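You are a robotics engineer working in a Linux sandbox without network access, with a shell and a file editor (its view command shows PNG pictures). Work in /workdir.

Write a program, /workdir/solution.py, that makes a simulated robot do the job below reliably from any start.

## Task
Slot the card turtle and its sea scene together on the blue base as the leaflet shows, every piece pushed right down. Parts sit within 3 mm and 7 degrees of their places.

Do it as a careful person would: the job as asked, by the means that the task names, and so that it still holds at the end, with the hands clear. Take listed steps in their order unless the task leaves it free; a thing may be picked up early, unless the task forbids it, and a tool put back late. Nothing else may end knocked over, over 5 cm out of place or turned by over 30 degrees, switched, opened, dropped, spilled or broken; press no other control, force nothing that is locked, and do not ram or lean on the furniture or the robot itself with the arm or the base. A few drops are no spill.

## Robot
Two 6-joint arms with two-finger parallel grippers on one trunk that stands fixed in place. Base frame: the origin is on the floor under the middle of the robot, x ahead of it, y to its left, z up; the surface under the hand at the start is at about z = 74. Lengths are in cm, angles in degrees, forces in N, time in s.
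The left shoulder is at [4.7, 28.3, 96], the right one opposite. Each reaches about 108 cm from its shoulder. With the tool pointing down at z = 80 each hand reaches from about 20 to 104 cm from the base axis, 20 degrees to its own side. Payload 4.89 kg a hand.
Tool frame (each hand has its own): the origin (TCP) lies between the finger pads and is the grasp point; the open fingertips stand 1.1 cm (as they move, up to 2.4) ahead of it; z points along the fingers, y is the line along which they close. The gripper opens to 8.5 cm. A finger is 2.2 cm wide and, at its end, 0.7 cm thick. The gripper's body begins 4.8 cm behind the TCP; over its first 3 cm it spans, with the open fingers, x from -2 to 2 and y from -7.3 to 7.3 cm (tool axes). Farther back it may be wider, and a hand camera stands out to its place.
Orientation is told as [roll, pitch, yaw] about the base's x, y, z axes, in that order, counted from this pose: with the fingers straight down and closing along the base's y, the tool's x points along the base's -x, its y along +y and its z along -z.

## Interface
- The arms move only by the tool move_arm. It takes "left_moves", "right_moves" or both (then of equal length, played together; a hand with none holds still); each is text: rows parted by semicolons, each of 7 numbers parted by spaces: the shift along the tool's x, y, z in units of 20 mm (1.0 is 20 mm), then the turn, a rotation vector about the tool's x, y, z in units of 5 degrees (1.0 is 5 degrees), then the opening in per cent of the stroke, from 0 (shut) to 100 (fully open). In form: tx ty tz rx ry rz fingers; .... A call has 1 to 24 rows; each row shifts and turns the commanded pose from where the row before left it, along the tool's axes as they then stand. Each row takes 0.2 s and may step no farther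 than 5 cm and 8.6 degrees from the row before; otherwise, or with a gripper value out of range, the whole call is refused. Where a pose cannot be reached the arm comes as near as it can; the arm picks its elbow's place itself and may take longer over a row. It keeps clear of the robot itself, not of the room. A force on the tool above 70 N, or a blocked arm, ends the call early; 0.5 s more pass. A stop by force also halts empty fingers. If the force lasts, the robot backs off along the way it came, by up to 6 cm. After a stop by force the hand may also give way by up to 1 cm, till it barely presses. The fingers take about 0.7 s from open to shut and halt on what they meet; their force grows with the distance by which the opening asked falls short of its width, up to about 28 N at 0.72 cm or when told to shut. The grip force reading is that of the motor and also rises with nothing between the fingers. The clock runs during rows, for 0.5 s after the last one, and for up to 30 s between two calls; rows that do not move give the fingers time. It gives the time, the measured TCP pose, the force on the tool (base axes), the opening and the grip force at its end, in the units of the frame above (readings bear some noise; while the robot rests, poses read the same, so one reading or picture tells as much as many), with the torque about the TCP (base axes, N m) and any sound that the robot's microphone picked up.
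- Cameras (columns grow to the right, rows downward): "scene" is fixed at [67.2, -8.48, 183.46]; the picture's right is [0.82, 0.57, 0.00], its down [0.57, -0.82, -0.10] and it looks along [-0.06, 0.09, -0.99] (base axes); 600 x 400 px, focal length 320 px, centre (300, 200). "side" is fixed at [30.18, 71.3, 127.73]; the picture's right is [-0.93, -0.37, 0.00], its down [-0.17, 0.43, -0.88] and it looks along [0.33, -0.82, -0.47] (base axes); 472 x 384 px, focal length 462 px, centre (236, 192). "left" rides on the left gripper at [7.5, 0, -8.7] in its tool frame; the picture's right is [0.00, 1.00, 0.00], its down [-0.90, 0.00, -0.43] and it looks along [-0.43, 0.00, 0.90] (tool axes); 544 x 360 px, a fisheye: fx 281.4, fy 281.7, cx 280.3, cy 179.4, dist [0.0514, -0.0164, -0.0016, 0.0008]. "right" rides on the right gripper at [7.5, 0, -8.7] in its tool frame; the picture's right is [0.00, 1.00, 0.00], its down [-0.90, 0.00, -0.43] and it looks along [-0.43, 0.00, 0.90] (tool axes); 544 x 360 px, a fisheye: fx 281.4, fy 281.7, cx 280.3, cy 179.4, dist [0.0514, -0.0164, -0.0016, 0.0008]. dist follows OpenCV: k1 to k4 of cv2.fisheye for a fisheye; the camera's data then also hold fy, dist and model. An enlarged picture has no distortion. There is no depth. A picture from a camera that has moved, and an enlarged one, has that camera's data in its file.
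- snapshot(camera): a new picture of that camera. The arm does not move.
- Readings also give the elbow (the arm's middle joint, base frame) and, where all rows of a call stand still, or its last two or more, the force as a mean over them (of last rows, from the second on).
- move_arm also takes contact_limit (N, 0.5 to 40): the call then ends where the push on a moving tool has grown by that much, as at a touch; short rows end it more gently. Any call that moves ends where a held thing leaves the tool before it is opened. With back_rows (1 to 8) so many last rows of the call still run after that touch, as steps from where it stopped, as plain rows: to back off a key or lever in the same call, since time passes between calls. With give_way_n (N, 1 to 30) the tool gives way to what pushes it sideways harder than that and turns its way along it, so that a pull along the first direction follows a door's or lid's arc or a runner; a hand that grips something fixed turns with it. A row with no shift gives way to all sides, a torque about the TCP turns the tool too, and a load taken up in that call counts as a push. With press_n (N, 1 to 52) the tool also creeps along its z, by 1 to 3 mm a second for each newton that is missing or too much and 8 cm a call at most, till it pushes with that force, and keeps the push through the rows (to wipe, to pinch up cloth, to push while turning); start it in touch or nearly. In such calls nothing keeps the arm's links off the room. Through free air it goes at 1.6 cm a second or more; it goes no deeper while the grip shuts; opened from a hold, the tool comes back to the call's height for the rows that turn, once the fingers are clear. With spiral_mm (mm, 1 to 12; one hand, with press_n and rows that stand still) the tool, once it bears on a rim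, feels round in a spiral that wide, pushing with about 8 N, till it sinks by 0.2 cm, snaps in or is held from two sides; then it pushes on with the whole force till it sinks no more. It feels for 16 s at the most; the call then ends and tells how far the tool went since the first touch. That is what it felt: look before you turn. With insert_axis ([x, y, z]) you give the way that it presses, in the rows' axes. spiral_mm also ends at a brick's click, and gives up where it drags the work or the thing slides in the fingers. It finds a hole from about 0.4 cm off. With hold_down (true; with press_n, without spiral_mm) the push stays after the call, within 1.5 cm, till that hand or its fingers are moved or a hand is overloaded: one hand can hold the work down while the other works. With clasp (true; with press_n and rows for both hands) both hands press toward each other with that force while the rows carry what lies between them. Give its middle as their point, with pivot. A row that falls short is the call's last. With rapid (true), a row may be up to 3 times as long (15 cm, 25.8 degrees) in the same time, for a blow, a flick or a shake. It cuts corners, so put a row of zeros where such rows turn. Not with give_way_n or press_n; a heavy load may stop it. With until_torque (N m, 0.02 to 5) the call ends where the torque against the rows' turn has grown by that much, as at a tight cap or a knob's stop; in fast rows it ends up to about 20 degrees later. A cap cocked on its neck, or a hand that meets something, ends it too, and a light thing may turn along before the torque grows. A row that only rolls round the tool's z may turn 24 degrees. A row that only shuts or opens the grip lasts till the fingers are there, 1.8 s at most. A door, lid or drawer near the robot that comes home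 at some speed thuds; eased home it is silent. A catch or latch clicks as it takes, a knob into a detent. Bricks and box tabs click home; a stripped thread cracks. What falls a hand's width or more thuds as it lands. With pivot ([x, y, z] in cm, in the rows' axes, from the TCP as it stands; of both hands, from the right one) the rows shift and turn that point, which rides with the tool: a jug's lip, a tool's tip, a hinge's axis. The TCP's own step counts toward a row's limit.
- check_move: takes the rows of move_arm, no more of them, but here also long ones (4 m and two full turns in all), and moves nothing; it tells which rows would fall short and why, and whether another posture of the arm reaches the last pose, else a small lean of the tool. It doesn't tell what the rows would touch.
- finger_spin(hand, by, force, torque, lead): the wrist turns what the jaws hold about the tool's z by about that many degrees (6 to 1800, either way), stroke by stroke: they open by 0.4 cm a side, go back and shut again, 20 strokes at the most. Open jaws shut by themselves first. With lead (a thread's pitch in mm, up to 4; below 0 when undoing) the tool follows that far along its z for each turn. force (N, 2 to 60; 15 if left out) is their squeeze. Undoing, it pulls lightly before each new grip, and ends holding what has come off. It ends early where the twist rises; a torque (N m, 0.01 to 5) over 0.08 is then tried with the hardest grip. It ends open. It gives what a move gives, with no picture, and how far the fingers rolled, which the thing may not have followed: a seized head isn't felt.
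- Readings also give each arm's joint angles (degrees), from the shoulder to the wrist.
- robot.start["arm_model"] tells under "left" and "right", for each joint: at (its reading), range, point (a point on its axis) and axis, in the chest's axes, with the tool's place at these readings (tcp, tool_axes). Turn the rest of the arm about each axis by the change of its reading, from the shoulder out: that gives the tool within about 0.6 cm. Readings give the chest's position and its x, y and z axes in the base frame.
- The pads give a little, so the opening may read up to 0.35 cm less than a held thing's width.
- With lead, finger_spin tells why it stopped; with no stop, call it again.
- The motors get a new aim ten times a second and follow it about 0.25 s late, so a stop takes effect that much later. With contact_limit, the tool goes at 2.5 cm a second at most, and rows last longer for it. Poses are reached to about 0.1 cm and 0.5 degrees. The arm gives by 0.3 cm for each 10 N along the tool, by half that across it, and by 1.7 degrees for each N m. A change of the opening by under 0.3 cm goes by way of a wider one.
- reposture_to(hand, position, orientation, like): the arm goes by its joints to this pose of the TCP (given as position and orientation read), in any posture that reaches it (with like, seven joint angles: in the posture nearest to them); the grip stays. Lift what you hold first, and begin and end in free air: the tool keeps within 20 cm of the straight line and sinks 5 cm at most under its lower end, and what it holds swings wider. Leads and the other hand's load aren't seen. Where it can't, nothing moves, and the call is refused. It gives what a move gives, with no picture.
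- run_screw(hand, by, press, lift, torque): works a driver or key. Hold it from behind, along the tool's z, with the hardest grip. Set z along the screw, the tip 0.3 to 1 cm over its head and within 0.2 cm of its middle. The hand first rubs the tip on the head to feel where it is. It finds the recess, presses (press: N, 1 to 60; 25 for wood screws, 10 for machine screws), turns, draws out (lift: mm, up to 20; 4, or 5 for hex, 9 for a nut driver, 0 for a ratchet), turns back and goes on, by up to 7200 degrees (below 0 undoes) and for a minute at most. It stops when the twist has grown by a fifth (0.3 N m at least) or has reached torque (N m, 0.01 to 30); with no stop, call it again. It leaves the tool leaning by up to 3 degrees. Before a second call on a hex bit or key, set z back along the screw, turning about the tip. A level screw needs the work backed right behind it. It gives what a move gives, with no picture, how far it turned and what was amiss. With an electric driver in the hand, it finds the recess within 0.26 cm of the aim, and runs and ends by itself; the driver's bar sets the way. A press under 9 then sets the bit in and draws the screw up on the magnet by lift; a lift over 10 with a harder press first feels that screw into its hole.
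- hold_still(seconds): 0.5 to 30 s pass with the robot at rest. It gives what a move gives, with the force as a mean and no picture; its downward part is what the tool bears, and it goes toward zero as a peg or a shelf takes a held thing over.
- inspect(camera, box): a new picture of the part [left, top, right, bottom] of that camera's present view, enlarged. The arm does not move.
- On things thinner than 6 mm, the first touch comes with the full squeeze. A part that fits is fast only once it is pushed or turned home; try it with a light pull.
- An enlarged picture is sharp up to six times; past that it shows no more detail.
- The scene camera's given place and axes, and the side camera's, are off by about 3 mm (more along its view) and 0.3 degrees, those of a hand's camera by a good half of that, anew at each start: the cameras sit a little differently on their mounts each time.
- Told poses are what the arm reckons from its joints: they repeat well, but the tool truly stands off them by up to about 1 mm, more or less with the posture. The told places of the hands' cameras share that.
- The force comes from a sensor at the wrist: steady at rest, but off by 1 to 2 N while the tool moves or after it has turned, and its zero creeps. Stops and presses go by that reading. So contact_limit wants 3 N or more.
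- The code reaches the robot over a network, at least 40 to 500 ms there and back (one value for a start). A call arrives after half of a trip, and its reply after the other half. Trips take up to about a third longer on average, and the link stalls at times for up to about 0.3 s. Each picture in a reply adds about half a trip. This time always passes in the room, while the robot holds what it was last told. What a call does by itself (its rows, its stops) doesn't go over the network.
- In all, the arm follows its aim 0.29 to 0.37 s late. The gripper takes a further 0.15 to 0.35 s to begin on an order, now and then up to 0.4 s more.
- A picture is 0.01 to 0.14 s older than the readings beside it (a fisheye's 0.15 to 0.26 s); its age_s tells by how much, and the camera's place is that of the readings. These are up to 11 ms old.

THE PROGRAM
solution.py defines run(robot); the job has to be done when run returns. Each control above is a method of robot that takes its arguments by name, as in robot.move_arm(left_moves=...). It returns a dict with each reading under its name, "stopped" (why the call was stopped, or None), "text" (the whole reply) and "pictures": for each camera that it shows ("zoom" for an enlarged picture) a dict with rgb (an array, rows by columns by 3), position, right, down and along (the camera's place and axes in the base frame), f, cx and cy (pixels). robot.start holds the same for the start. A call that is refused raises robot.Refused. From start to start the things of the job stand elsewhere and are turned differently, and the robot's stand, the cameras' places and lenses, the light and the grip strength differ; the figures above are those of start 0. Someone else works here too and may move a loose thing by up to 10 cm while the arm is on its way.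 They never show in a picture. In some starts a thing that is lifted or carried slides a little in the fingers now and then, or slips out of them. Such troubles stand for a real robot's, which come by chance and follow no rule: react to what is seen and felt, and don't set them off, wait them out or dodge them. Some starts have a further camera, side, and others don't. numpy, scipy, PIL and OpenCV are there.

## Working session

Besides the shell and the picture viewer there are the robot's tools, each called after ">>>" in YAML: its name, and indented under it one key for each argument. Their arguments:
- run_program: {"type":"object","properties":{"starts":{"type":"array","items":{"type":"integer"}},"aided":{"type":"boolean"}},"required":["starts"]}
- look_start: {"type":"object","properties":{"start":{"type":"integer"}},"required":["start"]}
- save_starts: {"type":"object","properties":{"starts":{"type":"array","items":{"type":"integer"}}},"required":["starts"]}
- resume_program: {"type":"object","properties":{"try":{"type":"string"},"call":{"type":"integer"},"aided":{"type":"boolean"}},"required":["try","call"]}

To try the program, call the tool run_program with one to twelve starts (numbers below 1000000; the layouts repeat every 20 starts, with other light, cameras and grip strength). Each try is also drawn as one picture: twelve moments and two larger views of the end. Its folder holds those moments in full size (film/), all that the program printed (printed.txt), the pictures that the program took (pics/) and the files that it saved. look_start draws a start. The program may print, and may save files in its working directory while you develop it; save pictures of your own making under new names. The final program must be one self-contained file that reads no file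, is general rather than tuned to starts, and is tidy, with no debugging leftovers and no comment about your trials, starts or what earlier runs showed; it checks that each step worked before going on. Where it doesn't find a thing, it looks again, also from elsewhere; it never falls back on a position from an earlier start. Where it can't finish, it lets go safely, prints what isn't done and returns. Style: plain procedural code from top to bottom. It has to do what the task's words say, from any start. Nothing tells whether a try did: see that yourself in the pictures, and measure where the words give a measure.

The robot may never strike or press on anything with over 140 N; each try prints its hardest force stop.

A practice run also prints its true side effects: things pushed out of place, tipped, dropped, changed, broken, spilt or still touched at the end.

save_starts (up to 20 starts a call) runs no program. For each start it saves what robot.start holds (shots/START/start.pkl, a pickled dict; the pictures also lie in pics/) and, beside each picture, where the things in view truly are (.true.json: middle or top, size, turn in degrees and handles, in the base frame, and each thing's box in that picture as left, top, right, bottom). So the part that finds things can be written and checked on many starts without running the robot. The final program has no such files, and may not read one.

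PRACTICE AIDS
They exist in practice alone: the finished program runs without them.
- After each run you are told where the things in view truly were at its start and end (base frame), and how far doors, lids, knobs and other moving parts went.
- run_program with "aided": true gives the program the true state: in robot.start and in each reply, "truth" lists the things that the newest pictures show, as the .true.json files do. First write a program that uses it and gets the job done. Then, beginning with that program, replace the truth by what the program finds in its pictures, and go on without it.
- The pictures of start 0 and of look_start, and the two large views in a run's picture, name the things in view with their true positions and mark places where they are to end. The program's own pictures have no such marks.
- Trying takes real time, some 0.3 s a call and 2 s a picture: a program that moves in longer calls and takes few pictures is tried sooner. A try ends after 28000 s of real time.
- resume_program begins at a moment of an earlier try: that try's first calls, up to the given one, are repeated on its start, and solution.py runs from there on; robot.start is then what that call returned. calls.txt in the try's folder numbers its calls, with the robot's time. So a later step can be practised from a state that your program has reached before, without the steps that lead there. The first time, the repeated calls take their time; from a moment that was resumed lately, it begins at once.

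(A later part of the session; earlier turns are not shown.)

>>> run_program:
  starts: [5,7,10,19,9,12,13,16]
  aided: true

```text
start 5: the program ran to its end; ended at 1735 s after 758 calls; force stops 0; side effects: st weed1 is still touched; picture: runs/014_start5/film.png
truly, at the start (base frame, cm): long shell rib middle [80.6, 29.9, 79.2], turned -90.0 degrees; short shell rib middle [69.0, 29.7, 78.9], turned -90.0 degrees; short shell rib middle [69.0, -35.7, 78.9], turned -90.0 degrees; large shell arch middle [74.8, 29.7, 78.7], turned -90.0 degrees; medium shell arch middle [63.2, 30.3, 78.5], turned -90.0 degrees; medium shell arch middle [63.2, -35.3, 78.5], turned -90.0 degrees; small shell arch middle [57.4, 29.3, 78.0], turned -90.0 degrees; small shell arch middle [57.4, -34.9, 78.0], turned -90.0 degrees; turtle head middle [74.8, 18.7, 78.9], turned -90.0 degrees; turtle tail middle [57.4, -26.3, 77.4], turned -90.0 degrees; large flipper middle [63.2, 19.0, 77.6], turned -90.0 degrees; large flipper middle [74.8, -28.5, 77.6], turned -90.0 degrees; small flipper middle [57.4, 20.3, 77.2], turned -90.0 degrees; small flipper middle [63.2, -25.0, 77.2], turned -90.0 degrees; seaweed frond middle [80.6, 16.7, 80.7], turned -90.0 degrees; seaweed frond middle [80.6, -25.3, 80.7], turned -90.0 degrees
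truly, at the end (base frame, cm): long shell rib middle [69.0, -3.0, 79.2], turned -89.0 degrees; short shell rib middle [72.0, -3.0, 78.9], turned -89.0 degrees; short shell rib middle [66.0, -3.0, 78.9], turned -89.0 degrees; large shell arch middle [69.0, -3.0, 79.7], turned 0.0 degrees; medium shell arch middle [69.0, -0.3, 79.5], turned -180.0 degrees; medium shell arch middle [69.1, -5.7, 79.5], turned 0.0 degrees; small shell arch middle [68.9, 2.4, 79.0], turned 0.0 degrees; small shell arch middle [69.1, -8.4, 79.0], turned 0.0 degrees; turtle head middle [68.9, 7.6, 78.9], turned -90.0 degrees; turtle tail middle [69.0, -12.7, 77.4], turned -90.0 degrees; large flipper middle [61.7, 1.4, 77.6], turned -90.0 degrees; large flipper middle [76.3, 1.4, 77.6], turned -90.0 degrees; small flipper middle [61.7, -8.1, 77.2], turned -90.0 degrees; small flipper middle [76.3, -8.1, 77.2], turned -90.0 degrees; seaweed frond middle [79.1, 7.8, 80.7], turned -90.0 degrees; seaweed frond middle [79.2, -13.7, 83.7], turned -90.0 degrees
.55] v151 q 1.90 s 0.77 mid [-19.82 -20.98  -2.42] at [-19.81 -26.12  -2.56] u[1. 0. 0.] n[-0.   -0.03  1.  ] []
1582   plan None
1582   drag
1620   search [-17.82 -20.98   1.  ] v154 q 1.88 s 0.79 mid [-21.34 -20.96  -2.47] at [-21.32 -26.09  -2.7 ] u[-1. -0.  0.] n[-0.    0.04 -1.  ] []
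1653   search [-21.34 -20.96  -2.47] v158 q 1.95 s 0.78 mid [-18.1  -20.97  -2.42] at [-18.09 -26.11  -2.56] u[1. 0. 0.] n[-0.   -0.03  1.  ] []
1653   plan None
1653   drag
1673 FAILED sign
1673 == seaweed [-10.8  10.1] v159 real 2008
1677   fit find_in_slot seaweed [-0.03  0.    0.09 -0.51  0.05  0.  ] q 1.57 s 0.86 v159
1698   fit observe seaweed [-0.   -0.05  0.    0.   -0.    0.02] q 1.80 s 0.97 v160
1704   pressed left -0.02 False [ 0.01  0.03  0.02 -0.08  0.1  -0.16]
1709   fit looks_seated seaweed [ 0.02 -0.05  0.   -0.55  0.    0.48] q 1.78 s 1.14 v161
1709 == seaweed [10.8 10.1] v162 real 2067
1714   fit find_in_slot seaweed [ 0.01  0.    0.03 -0.53 -0.43  0.  ] q 1.64 s 0.89 v162
TIME CAP
............................................................................................................................................................................................................................................................................................................................................................................................................................................................................................................................................................................................................................................................................................................................................................................................................................................................................................................................................................................................................................................................................................................................................................................................................................................................................................................................................................................................................................................................................................................................................................

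start 7: the program ran to its end; ended at 656 s after 323 calls; force stops 0; side effects: st arch1 is still touched; pressed on wallx- with the arm or base; picture: runs/014_start7/film.png
truly, at the start (base frame, cm): long shell rib middle [75.6, 34.9, 79.2], turned -90.0 degrees; short shell rib middle [64.0, 34.7, 78.9], turned -90.0 degrees; short shell rib middle [64.0, -30.7, 78.9], turned -90.0 degrees; large shell arch middle [69.8, 34.7, 78.7], turned -90.0 degrees; medium shell arch middle [58.2, 35.3, 78.5], turned -90.0 degrees; medium shell arch middle [58.2, -30.3, 78.5], turned -90.0 degrees; small shell arch middle [52.4, 34.3, 78.0], turned -90.0 degrees; small shell arch middle [52.4, -29.9, 78.0], turned -90.0 degrees; turtle head middle [69.8, 23.7, 78.9], turned -90.0 degrees; turtle tail middle [52.4, -21.3, 77.4], turned -90.0 degrees; large flipper middle [58.2, 24.0, 77.6], turned -90.0 degrees; large flipper middle [69.8, -23.5, 77.6], turned -90.0 degrees; small flipper middle [52.4, 25.3, 77.2], turned -90.0 degrees; small flipper middle [58.2, -20.0, 77.2], turned -90.0 degrees; seaweed frond middle [75.6, 21.7, 80.7], turned -90.0 degrees; seaweed frond middle [75.6, -20.3, 80.7], turned -90.0 degrees
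truly, at the end (base frame, cm): long shell rib middle [64.0, 2.0, 79.2], turned -90.0 degrees; short shell rib middle [67.0, 2.0, 78.9], turned -90.0 degrees; short shell rib middle [61.0, 2.0, 78.9], turned -90.0 degrees; large shell arch middle [64.0, 2.1, 79.7], turned 0.0 degrees; medium shell arch middle [64.0, 4.8, 79.5], turned 0.0 degrees; medium shell arch middle [59.9, -30.2, 95.0], turned -6.0 degrees; small shell arch middle [52.4, 34.3, 78.0], turned -90.0 degrees; small shell arch middle [52.4, -29.9, 78.0], turned -90.0 degrees; turtle head middle [69.8, 23.7, 78.9], turned -90.0 degrees; turtle tail middle [52.4, -21.3, 77.4], turned -90.0 degrees; large flipper middle [58.2, 24.0, 77.6], turned -90.0 degrees; large flipper middle [69.8, -23.5, 77.6], turned -90.0 degrees; small flipper middle [52.4, 25.3, 77.2], turned -90.0 degrees; small flipper middle [58.2, -20.0, 77.2], turned -90.0 degrees; seaweed frond middle [75.6, 21.7, 80.7], turned -90.0 degrees; seaweed frond middle [75.6, -20.3, 80.7], turned -90.0 degrees
 the commanded pose is now the measured [32.38 -2.94 16.94] 7.75
Stopped: the right hand stopped in row 2 (right hand): the arm was blocked; the commanded pose is now the measured one
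 654   put_down
 655   stop ['put_down', 'travel'] right stopped in row 3 (right hand): the arm was blocked (hand on the other arm); the commanded  [32.41 -3.07 18.35] 7.75
Clearing away: the right hand stopped in row 3 (right hand): the arm was blocked (hand on the other arm); the commanded pose is now the measured one
 656   stop ['travel'] right stopped in row 3 (right hand): the arm was blocked (forearm on something outside); the com [32.42 -3.01 19.57] 7.75
Clearing away: the right hand stopped in row 3 (right hand): the arm was blocked (forearm on something outside); the commanded pose is now the measured one
Not in place: medium arch, small arch, small arch, head, tail, large flipper, small flipper, large flipper, small flipper, sign, seaweed, seaweed, coral, starfish, fish
real 896.0667209625244
............................................................................................................................................................................................................................................................................................................................................................................................................................................................................................................................................................................................................................................................................................................................................................................................................................................................................................................................................................................................................................................................................................................................................................................................................................................................................................................................................................................................................................................................................................................................................................

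start 10: the program ran to its end; ended at 1686 s after 812 calls; force stops 0; side effects: none; picture: runs/014_start10/film.png
truly, at the start (base frame, cm): long shell rib middle [85.6, 34.9, 79.2], turned -90.0 degrees; short shell rib middle [74.0, 34.7, 78.9], turned -90.0 degrees; short shell rib middle [74.0, -30.7, 78.9], turned -90.0 degrees; large shell arch middle [79.8, 34.7, 78.7], turned -90.0 degrees; medium shell arch middle [68.2, 35.3, 78.5], turned -90.0 degrees; medium shell arch middle [68.2, -30.3, 78.5], turned -90.0 degrees; small shell arch middle [62.4, 34.3, 78.0], turned -90.0 degrees; small shell arch middle [62.4, -29.9, 78.0], turned -90.0 degrees; turtle head middle [79.8, 23.7, 78.9], turned -90.0 degrees; turtle tail middle [62.4, -21.3, 77.4], turned -90.0 degrees; large flipper middle [68.2, 24.1, 77.6], turned -90.0 degrees; large flipper middle [79.8, -23.4, 77.6], turned -90.0 degrees; small flipper middle [62.4, 25.3, 77.2], turned -90.0 degrees; small flipper middle [68.2, -20.0, 77.2], turned -90.0 degrees; seaweed frond middle [85.6, 21.7, 80.7], turned -90.0 degrees; seaweed frond middle [85.6, -20.3, 80.7], turned -90.0 degrees
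truly, at the end (base frame, cm): long shell rib middle [74.0, 2.0, 79.2], turned -91.0 degrees; short shell rib middle [71.0, 2.0, 78.9], turned -91.0 degrees; short shell rib middle [77.0, 2.0, 78.9], turned -91.0 degrees; large shell arch middle [74.0, 2.0, 79.7], turned 0.0 degrees; medium shell arch middle [74.1, 4.7, 79.5], turned -180.0 degrees; medium shell arch middle [74.0, -0.7, 79.5], turned -180.0 degrees; small shell arch middle [74.1, 7.4, 79.0], turned 0.0 degrees; small shell arch middle [73.9, -3.4, 79.0], turned 0.0 degrees; turtle head middle [74.0, 12.7, 78.9], turned -90.0 degrees; turtle tail middle [74.0, -7.7, 77.4], turned -90.0 degrees; large flipper middle [66.7, 6.5, 77.6], turned -90.0 degrees; large flipper middle [81.4, 6.5, 77.6], turned -90.0 degrees; small flipper middle [66.8, -3.1, 77.2], turned -90.0 degrees; small flipper middle [81.3, -3.1, 77.2], turned -90.0 degrees; seaweed frond middle [84.1, 12.8, 80.7], turned -90.0 degrees; seaweed frond middle [84.1, -8.7, 80.7], turned -90.0 degrees
 0.76] []
1578   search [-14.4   25.25  -3.93] v183 None []
1595   search [-29   0   1] v186 q 1.35 s 0.68 mid [-24.96  14.13  12.4 ] at [-25.11  18.08  15.69] u[ 0.99 -0.07  0.12] n[ 0.14  0.64 -0.76] []
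1616   search [-24.96  14.13  12.4 ] v189 q 1.40 s 0.77 mid [-19.03  18.01  -3.23] at [-18.46  13.3   -5.2 ] u[-0.99 -0.12 -0.  ] n[-0.05  0.38 -0.92] []
1616   plan None
1616   drag
sign: the fingers cannot get at it
1630   search [-19.03  18.01   1.  ] v191 q 1.19 s 0.68 mid [-10.5   29.43  -3.92] at [-12.96  26.44  -7.31] u[ 0.77 -0.64  0.01] n[-0.43 -0.5   0.75] []
1638   search [-10.5   29.43  -3.92] v192 None []
1655   search [-29   0   1] v195 q 1.31 s 0.64 mid [-25.09  14.09  12.48] at [-25.22  18.1   15.69] u[ 0.99 -0.06  0.12] n[ 0.13  0.62 -0.77] []
1676   search [-25.09  14.09  12.48] v198 q 1.42 s 0.78 mid [-19.03  17.99  -3.2 ] at [-18.45  13.23  -5.05] u[-0.99 -0.12 -0.  ] n[-0.04  0.36 -0.93] []
1676   plan None
1676   drag
sign: the fingers cannot get at it
TIME CAP
............................................................................................................................................................................................................................................................................................................................................................................................................................................................................................................................................................................................................................................................................................................................................................................................................................................................................................................................................................................................................................................................................................................................................................................................................................................................................................................................................................................................................................................................................................................................................................

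start 19: the program ran to its end; ended at 1205 s after 631 calls; force stops 1, the hardest at 71 N; side effects: none; picture: runs/014_start19/film.png
truly, at the start (base frame, cm): long shell rib middle [65.6, 39.9, 79.2], turned -90.0 degrees; short shell rib middle [54.0, 39.7, 78.9], turned -90.0 degrees; short shell rib middle [54.0, -25.7, 78.9], turned -90.0 degrees; large shell arch middle [59.8, 39.7, 78.7], turned -90.0 degrees; medium shell arch middle [48.2, 40.3, 78.5], turned -90.0 degrees; medium shell arch middle [48.2, -25.3, 78.5], turned -90.0 degrees; small shell arch middle [42.4, 39.3, 78.0], turned -90.0 degrees; small shell arch middle [42.4, -24.9, 78.0], turned -90.0 degrees; turtle head middle [59.8, 28.7, 78.9], turned -90.0 degrees; turtle tail middle [42.4, -16.3, 77.4], turned -90.0 degrees; large flipper middle [48.2, 29.0, 77.6], turned -90.0 degrees; large flipper middle [59.8, -18.5, 77.6], turned -90.0 degrees; small flipper middle [42.4, 30.3, 77.2], turned -90.0 degrees; small flipper middle [48.2, -15.0, 77.2], turned -90.0 degrees; seaweed frond middle [65.6, 26.7, 80.7], turned -90.0 degrees; seaweed frond middle [65.6, -15.3, 80.7], turned -90.0 degrees
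truly, at the end (base frame, cm): long shell rib middle [54.0, 7.1, 79.2], turned -91.0 degrees; short shell rib middle [57.0, 7.1, 78.9], turned -91.0 degrees; short shell rib middle [51.0, 7.1, 78.9], turned -91.0 degrees; large shell arch middle [54.0, 7.0, 79.7], turned 0.0 degrees; medium shell arch middle [54.0, 9.8, 79.5], turned -180.0 degrees; medium shell arch middle [53.9, 4.4, 79.5], turned 0.0 degrees; small shell arch middle [54.0, 12.5, 79.0], turned 0.0 degrees; small shell arch middle [53.9, 1.7, 79.0], turned 0.0 degrees; turtle head middle [54.0, 17.7, 78.9], turned -90.0 degrees; turtle tail middle [53.9, -2.7, 77.4], turned -90.0 degrees; large flipper middle [46.7, 11.5, 77.6], turned -90.0 degrees; large flipper middle [61.3, 11.5, 77.6], turned -90.0 degrees; small flipper middle [46.7, 2.0, 77.2], turned -90.0 degrees; small flipper middle [61.3, 1.9, 77.2], turned -90.0 degrees; seaweed frond middle [64.3, 17.9, 80.7], turned -90.0 degrees; seaweed frond middle [64.0, -3.8, 80.7], turned -90.0 degrees
avel'] left [-26.32 -32.76  26.56] [-1.65 -1.88  1.21  0.2   0.36  1.78]
sign: the left hand did not get there
1190   off ['hunt', 'search_around', 'travel'] left [-26.32 -32.76  26.56] [-1.64 -1.88  1.21  0.2   0.36  1.78]
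sign: the left hand did not get there
1191   off ['hunt', 'search_around', 'travel'] left [-26.32 -32.76  26.56] [-1.65 -1.88  1.21  0.2   0.36  1.78]
sign: the left hand did not get there
1192   off ['hunt', 'search_around', 'travel'] left [-26.32 -32.76  26.56] [-1.65 -1.88  1.21  0.2   0.36  1.78]
sign: the left hand did not get there
1193   off ['hunt', 'search_around', 'travel'] left [-26.32 -32.76  26.56] [-1.64 -1.89  1.22 -0.14 -0.14  1.41]
sign: the left hand did not get there
1194   off ['hunt', 'search_around', 'travel'] left [-26.32 -32.76  26.56] [-1.64 -1.9   1.21 -0.14 -0.14  1.41]
sign: the left hand did not get there
1194 FAILED sign
Stopped: a step of the leaflet cannot be finished
Not in place: sign, coral, starfish, fish
real 1590.1044294834137
............................................................................................................................................................................................................................................................................................................................................................................................................................................................................................................................................................................................................................................................................................................................................................................................................................................................................................................................................................................................................................................................................................................................................................................................................................................................................................................................................................................................................................................................................................................................................................

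start 9: the program ran to its end; ended at 670 s after 340 calls; force stops 0; side effects: none; picture: runs/014_start9/film.png
truly, at the start (base frame, cm): long shell rib middle [70.6, 39.9, 79.2], turned -90.0 degrees; short shell rib middle [59.0, 39.7, 78.9], turned -90.0 degrees; short shell rib middle [59.0, -25.7, 78.9], turned -90.0 degrees; large shell arch middle [64.8, 39.7, 78.7], turned -90.0 degrees; medium shell arch middle [53.2, 40.3, 78.5], turned -90.0 degrees; medium shell arch middle [53.2, -25.3, 78.5], turned -90.0 degrees; small shell arch middle [47.4, 39.3, 78.0], turned -90.0 degrees; small shell arch middle [47.4, -24.9, 78.0], turned -90.0 degrees; turtle head middle [64.8, 28.7, 78.9], turned -90.0 degrees; turtle tail middle [47.4, -16.3, 77.4], turned -90.0 degrees; large flipper middle [53.2, 29.0, 77.6], turned -90.0 degrees; large flipper middle [64.8, -18.5, 77.6], turned -90.0 degrees; small flipper middle [47.4, 30.3, 77.2], turned -90.0 degrees; small flipper middle [53.2, -15.0, 77.2], turned -90.0 degrees; seaweed frond middle [70.6, 26.7, 80.7], turned -90.0 degrees; seaweed frond middle [70.6, -15.3, 80.7], turned -90.0 degrees
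truly, at the end (base frame, cm): long shell rib middle [59.0, 7.0, 79.2], turned -90.0 degrees; short shell rib middle [62.0, 7.0, 78.9], turned -90.0 degrees; short shell rib middle [56.0, 7.0, 78.9], turned -90.0 degrees; large shell arch middle [59.0, 7.0, 79.7], turned -180.0 degrees; medium shell arch middle [59.0, 9.7, 79.5], turned 0.0 degrees; medium shell arch middle [53.5, -21.4, 77.7], turned 90.0 degrees; small shell arch middle [59.0, 12.4, 79.0], turned 0.0 degrees; small shell arch middle [58.9, 1.5, 79.0], turned -180.0 degrees; turtle head middle [64.8, 28.7, 78.9], turned -90.0 degrees; turtle tail middle [47.4, -16.3, 77.4], turned -90.0 degrees; large flipper middle [53.2, 29.0, 77.6], turned -90.0 degrees; large flipper middle [64.8, -18.5, 77.6], turned -90.0 degrees; small flipper middle [47.4, 30.3, 77.2], turned -90.0 degrees; small flipper middle [53.2, -15.0, 77.2], turned -90.0 degrees; seaweed frond middle [70.6, 26.7, 80.7], turned -90.0 degrees; seaweed frond middle [70.6, -15.3, 80.7], turned -90.0 degrees
ight hand): the arm was blocked (forearm on something outside); the commanded pose is now the measured one
 648   stop ['hunt', 'search_around', 'travel'] right stopped in row 12 (right hand): the arm was blocked (forearm on something outside); the co [44.12 -4.81 27.18] 8.51
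medium arch: the right hand stopped in row 12 (right hand): the arm was blocked (forearm on something outside); the commanded pose is now the measured one
 657   stop ['hunt', 'search_around', 'travel'] right stopped in row 12 (right hand): the arm was blocked (forearm on something outside); the co [42.95 -4.88 27.17] 8.51
medium arch: the right hand stopped in row 12 (right hand): the arm was blocked (forearm on something outside); the commanded pose is now the measured one
 657 FAILED medium arch
Stopped: a step of the leaflet cannot be finished
Not in place: medium arch, head, tail, large flipper, small flipper, large flipper, small flipper, sign, seaweed, seaweed, coral, starfish, fish
real 881.3453724384308
............................................................................................................................................................................................................................................................................................................................................................................................................................................................................................................................................................................................................................................................................................................................................................................................................................................................................................................................................................................................................................................................................................................................................................................................................................................................................................................................................................................................................................................................................................................................................................

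start 12: the program ran to its end; ended at 1688 s after 854 calls; force stops 0; side effects: none; picture: runs/014_start12/film.png
truly, at the start (base frame, cm): long shell rib middle [80.6, 24.9, 79.2], turned -90.0 degrees; short shell rib middle [69.0, 24.7, 78.9], turned -90.0 degrees; short shell rib middle [69.0, -40.7, 78.9], turned -90.0 degrees; large shell arch middle [74.8, 24.7, 78.7], turned -90.0 degrees; medium shell arch middle [63.2, 25.3, 78.5], turned -90.0 degrees; medium shell arch middle [63.2, -40.3, 78.5], turned -90.0 degrees; small shell arch middle [57.4, 24.3, 78.0], turned -90.0 degrees; small shell arch middle [57.4, -39.9, 78.0], turned -90.0 degrees; turtle head middle [74.8, 13.7, 78.9], turned -90.0 degrees; turtle tail middle [57.4, -31.3, 77.4], turned -90.0 degrees; large flipper middle [63.2, 14.0, 77.6], turned -90.0 degrees; large flipper middle [74.8, -33.5, 77.6], turned -90.0 degrees; small flipper middle [57.4, 15.3, 77.2], turned -90.0 degrees; small flipper middle [63.2, -30.0, 77.2], turned -90.0 degrees; seaweed frond middle [80.6, 11.7, 80.7], turned -90.0 degrees; seaweed frond middle [80.6, -30.3, 80.7], turned -90.0 degrees
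truly, at the end (base frame, cm): long shell rib middle [69.0, -7.9, 79.2], turned -91.0 degrees; short shell rib middle [72.0, -7.9, 78.9], turned -91.0 degrees; short shell rib middle [66.0, -7.9, 78.9], turned -91.0 degrees; large shell arch middle [69.0, -7.9, 79.7], turned 0.0 degrees; medium shell arch middle [69.0, -5.3, 79.5], turned 0.0 degrees; medium shell arch middle [68.9, -10.6, 79.5], turned 0.0 degrees; small shell arch middle [69.0, -2.6, 79.0], turned 0.0 degrees; small shell arch middle [68.9, -13.3, 79.0], turned 180.0 degrees; turtle head middle [69.0, 2.6, 78.9], turned -90.0 degrees; turtle tail middle [69.0, -17.7, 77.4], turned -90.0 degrees; large flipper middle [61.7, -3.5, 77.6], turned -90.0 degrees; large flipper middle [76.3, -3.5, 77.6], turned -90.0 degrees; small flipper middle [61.7, -13.1, 77.2], turned -90.0 degrees; small flipper middle [76.3, -13.1, 77.2], turned -90.0 degrees; seaweed frond middle [79.1, 2.9, 80.7], turned -90.0 degrees; seaweed frond middle [79.1, -18.8, 80.7], turned -90.0 degrees
88 == seaweed [-10.8  10.1] v172 real 1966
1591   fit find_in_slot seaweed [ 0.01  0.    0.04 -0.44  0.22  0.  ] q 1.61 s 0.88 v172
1609   fit observe seaweed [-0.04 -0.03  0.   -0.    0.   -0.26] q 1.85 s 0.96 v173
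1614   pressed left 0.01 False [-0.01  0.07 -0.01  0.19 -0.01 -0.2 ]
1619   fit looks_seated seaweed [ 0.03  0.01  0.   -0.23  0.    0.21] q 1.83 s 1.14 v174
1619 == seaweed [10.8 10.1] v175 real 2011
1622   fit find_in_slot seaweed [ 0.01  0.    0.03 -0.48 -0.32 -0.  ] q 1.57 s 0.85 v175
1641   fit observe seaweed [-0.02 -0.03  0.    0.    0.   -0.37] q 1.79 s 0.97 v176
1647   pressed left -0.02 False [-0.03 -0.1   0.02 -0.11  0.22 -0.05]
1652   fit looks_seated seaweed [-0.03 -0.    0.   -0.49  0.   -0.35] q 1.76 s 1.14 v177
1652 == sign [ 0.  10.1] v178 real 2066
1665   search [-18.69  25.73   1.  ] v179 q 1.38 s 0.72 mid [-14.41  29.47  -3.69] at [-14.15  25.28  -6.66] u[1.   0.06 0.  ] n[ 0.03 -0.58  0.82] []
1672   search [-14.41  29.47  -3.69] v180 None []
TIME CAP
............................................................................................................................................................................................................................................................................................................................................................................................................................................................................................................................................................................................................................................................................................................................................................................................................................................................................................................................................................................................................................................................................................................................................................................................................................................................................................................................................................................................................................................................................................................................................................

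start 13: the program ran to its end; ended at 1740 s after 777 calls; force stops 0; side effects: none; picture: runs/014_start13/film.png
truly, at the start (base frame, cm): long shell rib middle [80.6, 39.9, 79.2], turned -90.0 degrees; short shell rib middle [69.0, 39.7, 78.9], turned -90.0 degrees; short shell rib middle [69.0, -25.7, 78.9], turned -90.0 degrees; large shell arch middle [74.8, 39.7, 78.7], turned -90.0 degrees; medium shell arch middle [63.2, 40.3, 78.5], turned -90.0 degrees; medium shell arch middle [63.2, -25.3, 78.5], turned -90.0 degrees; small shell arch middle [57.4, 39.3, 78.0], turned -90.0 degrees; small shell arch middle [57.4, -24.9, 78.0], turned -90.0 degrees; turtle head middle [74.8, 28.7, 78.9], turned -90.0 degrees; turtle tail middle [57.4, -16.3, 77.4], turned -90.0 degrees; large flipper middle [63.2, 29.0, 77.6], turned -90.0 degrees; large flipper middle [74.8, -18.5, 77.6], turned -90.0 degrees; small flipper middle [57.4, 30.3, 77.2], turned -90.0 degrees; small flipper middle [63.2, -15.0, 77.2], turned -90.0 degrees; seaweed frond middle [80.6, 26.7, 80.7], turned -90.0 degrees; seaweed frond middle [80.6, -15.3, 80.7], turned -90.0 degrees
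truly, at the end (base frame, cm): long shell rib middle [69.0, 7.0, 79.2], turned -90.0 degrees; short shell rib middle [72.0, 7.0, 78.9], turned -90.0 degrees; short shell rib middle [66.0, 7.0, 78.9], turned -90.0 degrees; large shell arch middle [69.0, 7.0, 79.7], turned 0.0 degrees; medium shell arch middle [69.0, 9.7, 79.5], turned -180.0 degrees; medium shell arch middle [69.0, 4.3, 79.5], turned 0.0 degrees; small shell arch middle [69.0, 12.4, 79.0], turned 0.0 degrees; small shell arch middle [69.0, 1.6, 79.0], turned 0.0 degrees; turtle head middle [69.0, 17.7, 78.9], turned -90.0 degrees; turtle tail middle [69.0, -2.7, 77.4], turned -90.0 degrees; large flipper middle [61.7, 11.5, 77.6], turned -90.0 degrees; large flipper middle [76.3, 11.5, 77.6], turned -90.0 degrees; small flipper middle [61.7, 1.9, 77.2], turned -90.0 degrees; small flipper middle [76.3, 1.9, 77.2], turned -90.0 degrees; seaweed frond middle [79.1, 17.8, 80.7], turned -90.0 degrees; seaweed frond middle [79.1, -3.7, 80.7], turned -90.0 degrees
g
sign: the fingers cannot get at it
1610 FAILED sign
1610 == seaweed [-10.8  10.1] v160 real 1930
1617   fit find_in_slot seaweed [ 0.01  0.    0.08 -0.38  0.08  0.  ] q 1.63 s 0.88 v160
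1637   fit observe seaweed [-0.02 -0.03 -0.   -0.   -0.    0.11] q 1.82 s 0.96 v161
1643   pressed left -0.00 False [ 0.03  0.06  0.    0.   -0.15 -0.09]
1648   fit looks_seated seaweed [ 0.02  0.    0.   -0.43  0.    0.34] q 1.75 s 1.11 v162
1648 == seaweed [10.8 10.1] v163 real 1983
1652   fit find_in_slot seaweed [-0.    0.    0.05 -0.6  -0.91  0.  ] q 1.62 s 0.89 v163
1673   fit observe seaweed [ 0.06 -0.06  0.    0.   -0.   -0.03] q 1.82 s 0.98 v164
1678   pressed left 0.00 False [-0.04 -0.07 -0.    0.17  0.03 -0.2 ]
1683   fit looks_seated seaweed [-0.01 -0.01  0.    0.24  0.   -0.27] q 1.82 s 1.15 v165
1683 == sign [ 0.  10.1] v166 real 2046
1706   search [-18.03 -12.56   1.  ] v168 q 1.90 s 0.86 mid [-18.68 -12.62  -1.8 ] at [-18.66  -7.5   -1.31] u[-1.  0.  0.] n[ 0.  -0.1  1. ] []
TIME CAP
............................................................................................................................................................................................................................................................................................................................................................................................................................................................................................................................................................................................................................................................................................................................................................................................................................................................................................................................................................................................................................................................................................................................................................................................................................................................................................................................................................................................................................................................................................................................................................

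start 16: the program ran to its end; ended at 1618 s after 819 calls; force stops 0; side effects: none; picture: runs/014_start16/film.png
truly, at the start (base frame, cm): long shell rib middle [70.6, 39.9, 79.2], turned -90.0 degrees; short shell rib middle [59.0, 39.7, 78.9], turned -90.0 degrees; short shell rib middle [59.0, -25.7, 78.9], turned -90.0 degrees; large shell arch middle [64.8, 39.7, 78.7], turned -90.0 degrees; medium shell arch middle [53.2, 40.3, 78.5], turned -90.0 degrees; medium shell arch middle [53.2, -25.3, 78.5], turned -90.0 degrees; small shell arch middle [47.4, 39.3, 78.0], turned -90.0 degrees; small shell arch middle [47.4, -24.9, 78.0], turned -90.0 degrees; turtle head middle [64.8, 28.7, 78.9], turned -90.0 degrees; turtle tail middle [47.4, -16.3, 77.4], turned -90.0 degrees; large flipper middle [53.2, 29.0, 77.6], turned -90.0 degrees; large flipper middle [64.8, -18.4, 77.6], turned -90.0 degrees; small flipper middle [47.4, 30.3, 77.2], turned -90.0 degrees; small flipper middle [53.2, -15.0, 77.2], turned -90.0 degrees; seaweed frond middle [70.6, 26.7, 80.7], turned -90.0 degrees; seaweed frond middle [70.6, -15.3, 80.7], turned -90.0 degrees
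truly, at the end (base frame, cm): long shell rib middle [59.1, 7.1, 79.2], turned -90.0 degrees; short shell rib middle [62.1, 7.1, 78.9], turned -90.0 degrees; short shell rib middle [56.1, 7.1, 78.9], turned -90.0 degrees; large shell arch middle [59.1, 7.1, 79.7], turned -180.0 degrees; medium shell arch middle [59.1, 9.8, 79.5], turned 0.0 degrees; medium shell arch middle [59.1, 4.4, 79.5], turned 0.0 degrees; small shell arch middle [59.1, 12.5, 79.0], turned 0.0 degrees; small shell arch middle [59.1, 1.7, 79.0], turned 0.0 degrees; turtle head middle [59.1, 17.6, 78.9], turned -90.0 degrees; turtle tail middle [59.0, -2.7, 77.4], turned -90.0 degrees; large flipper middle [51.7, 11.5, 77.6], turned -90.0 degrees; large flipper middle [66.3, 11.5, 77.6], turned -90.0 degrees; small flipper middle [51.8, 1.9, 77.2], turned -90.0 degrees; small flipper middle [66.4, 1.9, 77.2], turned -90.0 degrees; seaweed frond middle [69.2, 17.8, 80.7], turned -90.0 degrees; seaweed frond middle [69.2, -3.7, 80.7], turned -90.0 degrees
und', 'travel'] left [-28.24 -32.86  26.57] [-0.36  0.    0.2   0.07  0.61  2.12]
1482   off ['hunt', 'search_around', 'travel'] left [-28.24 -32.86  26.57] [-0.38 -0.02  0.21  0.2   0.71  2.21]
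1494   search [-28.15 -21.04   1.  ] v161 q 1.80 s 0.76 mid [-31.75 -21.21  -2.49] at [-31.78 -26.34  -2.75] u[-1.    0.01 -0.  ] n[ 0.    0.05 -1.  ] []
1526   search [-31.75 -21.21  -2.49] v165 q 1.62 s 0.75 mid [-33.29 -12.83  -0.96] at [-33.28  -7.84   0.28] u[ 1. -0. -0.] n[-0.    0.24 -0.97] []
1526   plan left cost 4.30 width 2.9 depth 0.11 lean 14 tip [ 0.   -0.4   0.06] ax [0. 0. 1.] open 4.3
sign: the left hand missed it
1562   search [-33.29 -12.83   1.  ] v168 q 1.90 s 0.83 mid [-32.83 -21.2   -2.71] at [-32.83 -26.29  -3.39] u[-1.  0. -0.] n[ 0.    0.13 -0.99] []
1595   search [-32.83 -21.2   -2.71] v172 q 1.76 s 0.76 mid [-36.26 -12.73  -1.39] at [-36.24  -7.66  -0.52] u[-1.  0.  0.] n[-0.   -0.17  0.99] []
1595   plan None
1595   drag
sign: the fingers cannot get at it
TIME CAP
............................................................................................................................................................................................................................................................................................................................................................................................................................................................................................................................................................................................................................................................................................................................................................................................................................................................................................................................................................................................................................................................................................................................................................................................................................................................................................................................................................................................................................................................................................................................................................
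```

```bash
cd /workdir; cat > dev/odd.sh <<'EOF'
#!/bin/bash
# prints the unusual lines of a run's log
grep -v "^\.\.\.\.\." /workdir/runs/$1/printed.txt | awk '/==/{h=$0; next} /fit (find_in_slot|observe|looks_seated).*q (1|2)\./ && !/sign/{next} /pressed left -?0.[01].* False/{next} {if(h){print h; h=""} print}' | cut -c1-${2:-190}
EOF
chmod +x dev/odd.sh; for s in 5 10 19 12 13 16; do echo "--- $s"; dev/odd.sh 014_start$s | awk '/== sign/{n++} n==1&&k<7{k++; print} n==0{print}'; done
```

```text
--- 5
  31 left [68.94 -3.   76.46] [-0.02 -0.06  0.46  0.08 -0.14 -0.07]
  62 right [69.08 -2.97 76.26] [0.28 0.27 0.3  0.04 0.2  0.02]
 109 survey missing [] 18
 294 == medium arch [-2.7  0. ] v30 real 413
 341   fit looks_seated medium arch [ 0.06 -0.01  0.    0.22  0.   -0.19] q 0.50 s 0.30 v32
 525 == tail [9.6 0. ] v45 real 749
 561   pressed left 0.22 False [-0.03  0.11 -0.22  0.07 -0.1   0.12]
 605 == small flipper [5.  7.3] v51 real 877
 647   fit looks_seated small flipper [ 0.01  0.2   0.   -0.13  0.    0.88] q 0.21 s 0.03 v53
 647   NOT SEATED? small flipper
 672   search [5.  7.3 1. ] v56 q 1.44 s 0.38 mid [5.2  7.34 0.82] at [ 5.05  7.3  -0.02] u[ 1.   -0.01 -0.02] n[-0.01 -1.    0.05] [(array([5.13, 7.22, 0.94]), 0)]
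 702   search [5.2  7.34 0.82] v60 q 2.06 s 0.48 mid [5.17 7.38 0.83] at [ 5.01  7.36 -0.01] u[ 1.   -0.01 -0.02] n[-0.01 -1.    0.02] [(array([5.13, 7.22, 0.94]), 0)]
 744 == small flipper [ 5.  -7.3] v64 real 1035
 776   fit observe small flipper [-0.06 -0.03  0.    0.   -0.    0.71] q 0.62 s 0.24 v65
 786 == sign [ 0.  10.1] v67 real 1086
 791   fit find_in_slot sign [ 0.01  0.    0.08 -3.38  0.   -0.  ] q 1.24 s 0.78 v67
 816   fit observe sign [-0.08 -0.06  0.   -0.   -0.    0.11] q 1.10 s 0.69 v68
 828   fit looks_seated sign [ 0.09 -0.33  0.   -2.48  0.    0.2 ] q 1.32 s 0.84 v69
 828   NOT SEATED? sign
 852   search [ 0.  10.1  1. ] v72 q 1.74 s 0.85 mid [ 1.24 20.86 -3.9 ] at [ 0.79 16.8  -7.01] u[ 1.   -0.09 -0.03] n[-0.03 -0.61  0.8 ] []
 866   search [ 1.24 20.86 -3.9 ] v74 q 1.05 s 0.66 mid [-1.65 13.02 -0.29] at [-2.51  8.   -0.97] u[-0.84  0.07  0.53] n[-0.51  0.2  -0.84] []
--- 10
  30 left [73.96  2.01 76.46] [ 0.05  0.01  0.15  0.11 -0.03 -0.23]
  58 right [74.06  1.93 76.22] [ 0.08  0.06 -0.13  0.01 -0.1   0.04]
 104 survey missing [] 18
 190 == short rib [ 0. -3.] v24 real 290
 216   fit observe short rib [ 0.01 -0.05  0.   -0.    0.    0.03] q 0.96 s 0.59 v25
 572 == small flipper [5.  7.3] v51 real 852
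 608   fit looks_seated small flipper [ 0.08  0.18  0.   -0.04  0.    1.37] q 0.06 s 0.01 v53
 608   NOT SEATED? small flipper
 628   search [5.  7.3 1. ] v56 q 1.47 s 0.41 mid [5.22 7.33 0.87] at [5.06 7.29 0.03] u[ 1.   -0.01 -0.02] n[-0.01 -1.    0.05] [(array([5.03, 7.24, 0.97]), 0)]
 656   search [5.22 7.33 0.87] v60 q 2.21 s 0.52 mid [5.19 7.34 0.89] at [5.03 7.32 0.05] u[ 1.    0.   -0.02] n[ 0.   -1.    0.02] [(array([5.03, 7.24, 0.97]), 0)]
 693 == small flipper [ 5.  -7.3] v64 real 1005
 720   fit observe small flipper [ 0.02  0.03  0.    0.    0.   -1.4 ] q 0.65 s 0.24 v65
 730 == sign [ 0.  10.1] v67 real 1046
 735   fit find_in_slot sign [ 0.01  0.    0.05 -3.82  0.15  0.  ] q 1.26 s 0.82 v67
 760   fit observe sign [-0.05 -0.09  0.    0.   -0.   -0.13] q 0.98 s 0.63 v68
 769   fit looks_seated sign [ 0.04 -0.3   0.   -2.38  0.    0.09] q 1.18 s 0.76 v69
 769   NOT SEATED? sign
 784   search [ 0.  10.1  1. ] v71 q 1.21 s 0.65 mid [-0.46 18.07 -3.64] at [-0.7  13.78 -6.46] u[ 1.   -0.04 -0.02] n[-0.01 -0.55  0.84] []
 803   search [-0.46 18.07 -3.64] v73 q 1.35 s 0.69 mid [-3.19 18.04 -3.67] at [-3.59 13.73 -6.44] u[-1.    0.1  -0.01] n[ 0.06  0.53 -0.84] []
--- 19
  26 left [54.05  7.04 76.38] [-0.04 -0.13 -0.21 -0.    0.21  0.06]
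  52 right [53.83  7.09 76.14] [ 0.26  0.1  -0.07 -0.    0.   -0.04]
  95 survey missing [] 18
 174 == short rib [ 0. -3.] v24 real 291
 199   fit observe short rib [ 0.16 -0.13  0.    0.   -0.    0.21] q 0.98 s 0.61 v25
 530 == small flipper [5.  7.3] v51 real 834
 565   fit looks_seated small flipper [ 0.02  0.17  0.   -0.21  0.   -0.01] q 0.01 s 0.00 v53
 565   NOT SEATED? small flipper
 587   search [5.  7.3 1. ] v56 q 1.48 s 0.38 mid [5.19 7.23 0.87] at [5.04 7.2  0.03] u[ 1.   -0.01 -0.02] n[-0.   -1.    0.04] [(array([5.2 , 7.36, 1.06]), 0)]
 613   search [5.19 7.23 0.87] v60 q 2.11 s 0.49 mid [5.18 7.24 0.87] at [5.02 7.22 0.03] u[ 1.    0.   -0.02] n[ 0.   -1.    0.02] [(array([5.2 , 7.36, 1.06]), 0)]
 649 == small flipper [ 5.  -7.3] v64 real 995
 675   fit observe small flipper [ 0.01  0.06  0.    0.   -0.    0.38] q 0.85 s 0.25 v65
 684 == sign [ 0.  10.1] v67 real 1037
 688   fit find_in_slot sign [ 0.03  0.    0.15 -3.44  0.16 -0.  ] q 1.20 s 0.77 v67
sign: the right hand met something on its way in
 725   search [0. 0. 1.] v70 q 1.17 s 0.60 mid [ 0.17 13.67 13.19] at [-0.15 17.49 16.61] u[-0.98  0.09 -0.19] n[-0.2  -0.66  0.72] []
 753   search [ 0.17 13.67 13.19] v74 q 1.34 s 0.74 mid [-1.12 27.85  1.02] at [-0.97 32.09  3.92] u[-1.    0.03  0.01] n[-0.   -0.57  0.82] []
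 753   plan left cost 4.13 width 1.8 depth 0.80 lean 9 tip [ 0.    6.09 -0.62] ax [ 0.    0.42 -0.91] open 3.2
sign: the left hand met something on its way in
--- 12
  27 left [69.02 -8.02 76.4 ] [-0.01 -0.03 -0.04  0.04 -0.1   0.03]
  53 right [68.94 -7.85 76.32] [ 0.01  0.25  0.11  0.01 -0.05 -0.17]
  95 survey missing [] 18
 172 == short rib [ 0. -3.] v24 real 268
 200   fit observe short rib [ 0.02 -0.09  0.   -0.   -0.    0.2 ] q 0.88 s 0.55 v25
 534 == small flipper [5.  7.3] v51 real 816
 567   fit looks_seated small flipper [-0.07  0.18  0.   -0.47  0.    0.05] q 0.02 s 0.00 v53
 567   NOT SEATED? small flipper
 588   search [5.  7.3 1. ] v56 q 1.48 s 0.39 mid [5.08 7.29 0.78] at [ 4.93  7.25 -0.06] u[ 1.   -0.01 -0.01] n[-0.01 -1.    0.05] [(array([5.25, 7.35, 0.88]), 0)]
 614   search [5.08 7.29 0.78] v60 q 2.18 s 0.51 mid [5.07 7.32 0.84] at [4.91 7.29 0.  ] u[ 1.    0.   -0.02] n[ 0.01 -1.    0.02] [(array([5.25, 7.35, 0.88]), 0)]
 650 == small flipper [ 5.  -7.3] v64 real 969
 675   fit observe small flipper [-0.04 -0.01 -0.   -0.   -0.   -1.5 ] q 0.73 s 0.25 v65
 684 == sign [ 0.  10.1] v67 real 1008
 688   fit find_in_slot sign [ 0.06  0.    0.04 -3.5   0.2   0.  ] q 1.29 s 0.82 v67
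 709   fit observe sign [-0.02 -0.08  0.    0.   -0.   -0.  ] q 0.91 s 0.58 v68
 716   pressed left 0.96 False [ 0.03 -0.02 -0.96 -0.21 -0.08  0.05]
 716   fit observe sign [-0.02 -0.13  0.   -0.   -0.   -0.11] q 0.92 s 0.51 v69
 718   off ['build', 'insert'] right [ 0.09 10.12 13.35] [-0.02  0.01  0.53 -0.1   0.    0.  ]
 718   fit observe sign [ 0.01 -0.    0.    0.   -0.    0.06] q 0.94 s 0.59 v70
--- 13
  30 left [68.97  7.18 76.37] [ 0.12  0.28  0.19 -0.07 -0.03 -0.06]
  60 right [68.98  6.96 76.3 ] [-0.13 -0.05 -0.04  0.16 -0.1   0.01]
 107 survey missing [] 18
 194 == short rib [ 0. -3.] v24 real 282
 222   fit observe short rib [ -0.26  -1.27   0.     0.     0.   -19.15] q 0.25 s 0.15 v25
 288 == medium arch [-2.7  0. ] v30 real 408
 334   fit looks_seated medium arch [-0.04 -0.08  0.   -0.35  0.   -0.26] q 0.64 s 0.37 v32
 334 == medium arch [2.7 0. ] v33 real 482
 383   fit looks_seated medium arch [ 0.07 -0.16  0.   -0.35 -0.    0.17] q 0.84 s 0.49 v35
 592 == small flipper [5.  7.3] v51 real 880
 630   fit looks_seated small flipper [-0.08  0.13  0.   -0.07  0.    0.83] q 0.04 s 0.01 v53
 630   NOT SEATED? small flipper
 651   search [5.  7.3 1. ] v56 q 1.65 s 0.44 mid [5.11 7.3  0.8 ] at [ 4.96  7.29 -0.04] u[ 1.   -0.   -0.01] n[-0.   -1.    0.01] [(array([5.08, 7.32, 0.9 ]), 0)]
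 682   search [5.11 7.3  0.8 ] v60 q 2.16 s 0.51 mid [5.13 7.31 0.88] at [4.98 7.3  0.04] u[ 1.   -0.   -0.01] n[-0.   -1.    0.01] [(array([5.08, 7.32, 0.9 ]), 0)]
 682 == large flipper [-4.6 -7.3] v61 real 983
 711   fit observe large flipper [-0.01  0.03 -0.    0.    0.    0.68] q 0.99 s 0.43 v62
 721 == small flipper [ 5.  -7.3] v64 real 1025
 750   fit observe small flipper [-0.03 -0.02 -0.    0.   -0.   -0.66] q 0.70 s 0.24 v65
 761 == sign [ 0.  10.1] v67 real 1073
 766   fit find_in_slot sign [ 0.05  0.    0.17 -3.57  0.1  -0.  ] q 1.25 s 0.80 v67
sign: the right hand met something on its way in
 808   search [0. 0. 1.] v70 q 1.00 s 0.55 mid [ 0.01 14.76 11.42] at [-0.19 18.84 14.55] u[ 0.98 -0.08  0.17] n[ 0.19  0.6  -0.77] []
 822   search [ 0.01 14.76 11.42] v72 q 1.24 s 0.61 mid [-13.09  26.84  13.25] at [-16.29  27.69  17.17] u[0.54 0.8  0.27] n[-0.57  0.58 -0.59] []
 822   plan left cost 4.55 width 1.8 depth 0.80 lean 31 tip [0.   6.09 0.62] ax [0.   0.42 0.91] open 3.2
sign: the left hand missed it
--- 16
  27 left [59.12  7.   76.31] [ 0.05  0.07  0.16  0.08 -0.16 -0.07]
  53 right [59.12  7.1  76.36] [ 0.09 -0.14 -0.   -0.02  0.1   0.07]
  96 survey missing [] 18
 538 == small flipper [5.  7.3] v51 real 801
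 573   fit looks_seated small flipper [-0.01  0.2   0.   -1.26  0.    1.12] q 0.40 s 0.06 v53
 573   NOT SEATED? small flipper
 594   search [5.  7.3 1. ] v56 q 1.30 s 0.34 mid [5.19 7.37 0.86] at [5.04 7.34 0.02] u[ 1.   -0.   -0.01] n[-0.   -1.    0.04] [(array([5.2 , 7.28, 0.84]), 0)]
 621   search [5.19 7.37 0.86] v60 q 2.03 s 0.48 mid [5.21 7.36 0.83] at [ 5.04  7.34 -0.  ] u[ 1.    0.   -0.03] n[ 0.   -1.    0.02] [(array([5.2 , 7.28, 0.84]), 0)]
 657 == small flipper [ 5.  -7.3] v64 real 962
 682   fit observe small flipper [ 0.03  0.09  0.    0.   -0.   -1.31] q 0.57 s 0.16 v65
 691 == sign [ 0.  10.1] v67 real 1002
 695   fit find_in_slot sign [ 0.03  0.   -0.   -3.44  0.32 -0.  ] q 1.26 s 0.80 v67
 716   fit observe sign [ 0.04 -0.06  0.    0.    0.    1.19] q 1.00 s 0.61 v68
 726   fit looks_seated sign [-0.07 -0.11  0.   -0.3   0.   -0.32] q 1.30 s 0.81 v69
 857 == fish [ 10.6 -10.1] v82 real 1216
 914   NOT SEATED? tail
 914   NOT SEATED? small flipper
```

```bash
cd /workdir && for s in 7 9; do echo "--- $s"; dev/odd.sh 014_start$s 230 | head -24; done
```

```text
--- 7
  28 left [63.97  2.08 76.39] [-0.    0.    0.21  0.    0.02 -0.04]
  56 right [63.89  2.13 76.35] [-0.11 -0.1  -0.19 -0.01 -0.    0.02]
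 102 survey missing [] 18
 183 == short rib [ 0. -3.] v24 real 286
 210   fit observe short rib [ 0.08 -0.13  0.    0.    0.    0.05] q 0.92 s 0.57 v25
 269 == medium arch [-2.7  0. ] v30 real 393
 314   fit looks_seated medium arch [ 0.04 -0.08  0.    0.13 -0.   -0.25] q 0.78 s 0.46 v32
 314 == medium arch [2.7 0. ] v33 real 457
 340   stop ['build', 'insert', 'travel'] right stopped in row 13 (right hand): the held thing left the tool; the commanded pose is now th [ 2.91  1.42 14.82] 0.0
medium arch: the right hand stopped in row 13 (right hand): the held thing left the tool; the commanded pose is now the measured one
 363   search [17.64 -2.24  1.  ] v36 q 1.16 s 0.98 mid [10.69 -3.48  0.02] at [13.92 -3.23  0.02] u[ 0.08 -1.    0.  ] n[ 0. -0. -1.] [(array([10.72, -3.41,  0.06]), 90)]
 393   search [10.69 -3.48  0.02] v40 q 1.91 s 1.64 mid [10.68 -3.48  0.08] at [13.91 -3.23  0.08] u[ 0.08 -1.    0.  ] n[-0.  0. -1.] [(array([10.72, -3.41,  0.06]), 90)]
 393   plan right cost 4.34 width 6.3 depth 0.15 lean 0 tip [2.14 2.95 0.66] ax [0. 0. 1.] open 7.7
 415   took [ 0.03 -0.02 -0.04 -0.29  0.03  0.01] 6.32 [-0.6, 0.3, 2.6]
 417   meet [34.69 -4.11  5.95] lean 45 taker tip [-1.5   3.51 -0.  ] [ 0. -1. -0.]
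 437   stop ['build', 'hand_over'] right stopped in row 3 (right hand): the arm was blocked (forearm on something outside); the com [35.05 -6.13 10.69] 7.4
medium arch: the right hand stopped in row 3 (right hand): the arm was blocked (forearm on something outside); the commanded pose is now the measured one
 440   stop ['build', 'back_off'] right stopped in row 3 (right hand): the arm was blocked (forearm on something outside); the com [35.02 -6.36 10.94] 7.4
 441   stop ['build', 'insert', 'travel'] left stopped in row 4 (right hand): the arm was blocked (forearm on something outside); the com [29.6  -2.1  15.42] 0.48
medium arch: the left hand stopped in row 4 (right hand): the arm was blocked (forearm on something outside); the commanded pose is now the measured one
 448   stop ['build', 'back_off'] right stopped in row 3 (right hand): the arm was blocked (forearm on something outside); the com [32.57 -7.63 11.88] 7.45
 470   search [31.69 -4.13  1.  ] v43 q 1.18 s 1.00 mid [32.49 -3.03  0.04] at [29.26 -2.8   0.04] u[-0.07 -1.    0.  ] n[-0. -0.  1.] [(array([32.62, -2.97,  0.06]), 90)]
 498   search [32.49 -3.03  0.04] v47 q 1.94 s 1.68 mid [32.49 -3.03  0.1 ] at [29.26 -2.8   0.1 ] u[-0.07 -1.    0.  ] n[-0. -0.  1.] [(array([32.62, -2.97,  0.06]), 90)]
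 498   plan right cost 4.35 width 6.4 depth 0.15 lean 0 tip [-2.14  2.95 -0.66] ax [ 0.  0. -1.] open 7.8
--- 9
  26 left [58.98  6.91 76.4 ] [ 0.01 -0.11 -0.35 -0.01  0.02  0.04]
  53 right [58.88  6.93 76.28] [ 0.21  0.14 -0.08 -0.02 -0.04 -0.05]
  96 survey missing [] 18
 174 == short rib [ 0. -3.] v24 real 284
 202   fit observe short rib [ 0.14 -0.13  0.    0.   -0.    0.5 ] q 0.85 s 0.52 v25
 208   pressed left 0.97 False [-0.03  0.06 -0.97 -0.22  0.06  0.01]
 210   fit observe short rib [ 0.02 -0.06  0.    0.   -0.   -0.13] q 0.89 s 0.55 v27
 217   stop ['build', 'insert', 'press_home'] right stopped in row 14 (right hand): it sank and bears again, or is held from two sides; the co [ 0.53 -2.94  5.49] 0.28
 217   pressed left -0.13 True [ 0.07 -0.06  0.13  0.28 -0.14  0.02]
 312 == medium arch [2.7 0. ] v35 real 466
 345   meet [32.21 -2.5   4.77] lean 45 taker tip [ 2.51  2.5  -0.  ] [-1.  0. -0.]
 354   stop ['build', 'hand_over', 'travel'] right stopped in row 13 (right hand): the arm was blocked (forearm on something outside); the co [33.43 -2.71 10.31] 0.31
medium arch: the right hand stopped in row 13 (right hand): the arm was blocked (forearm on something outside); the commanded pose is now the measured one
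 354   meet [32.21 -2.5   4.77] lean 45 taker tip [ 2.51  2.5  -0.  ] [-1.  0. -0.]
 358   stop ['build', 'hand_over', 'travel'] right stopped in row 3 (right hand): the arm was blocked (forearm on something outside); the com [33.26 -2.64 10.02] 0.31
medium arch: the right hand stopped in row 3 (right hand): the arm was blocked (forearm on something outside); the commanded pose is now the measured one
 358   put_down
 365   stop ['build', 'put_down'] right stopped in row 3 (right hand): the arm was blocked; the commanded pose is now the measured [34.24 -2.47  7.55] 2.27
 374   stop ['hunt', 'search_around', 'travel'] right stopped in row 12 (right hand): the arm was blocked (forearm on something outside); the co [44.12 -4.84 27.12] 8.48
medium arch: the right hand stopped in row 12 (right hand): the arm was blocked (forearm on something outside); the commanded pose is now the measured one
 382   stop ['hunt', 'search_around', 'travel'] right stopped in row 12 (right hand): the arm was blocked (forearm on something outside); the co [43.02 -4.97 27.14] 8.48
medium arch: the right hand stopped in row 12 (right hand): the arm was blocked (forearm on something outside); the commanded pose is now the measured one
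 390   stop ['hunt', 'search_around', 'travel'] right stopped in row 12 (right hand): the arm was blocked (forearm on something outside); the co [44.08 -4.86 27.18] 8.48
medium arch: the right hand stopped in row 12 (right hand): the arm was blocked (forearm on something outside); the commanded pose is now the measured one
```

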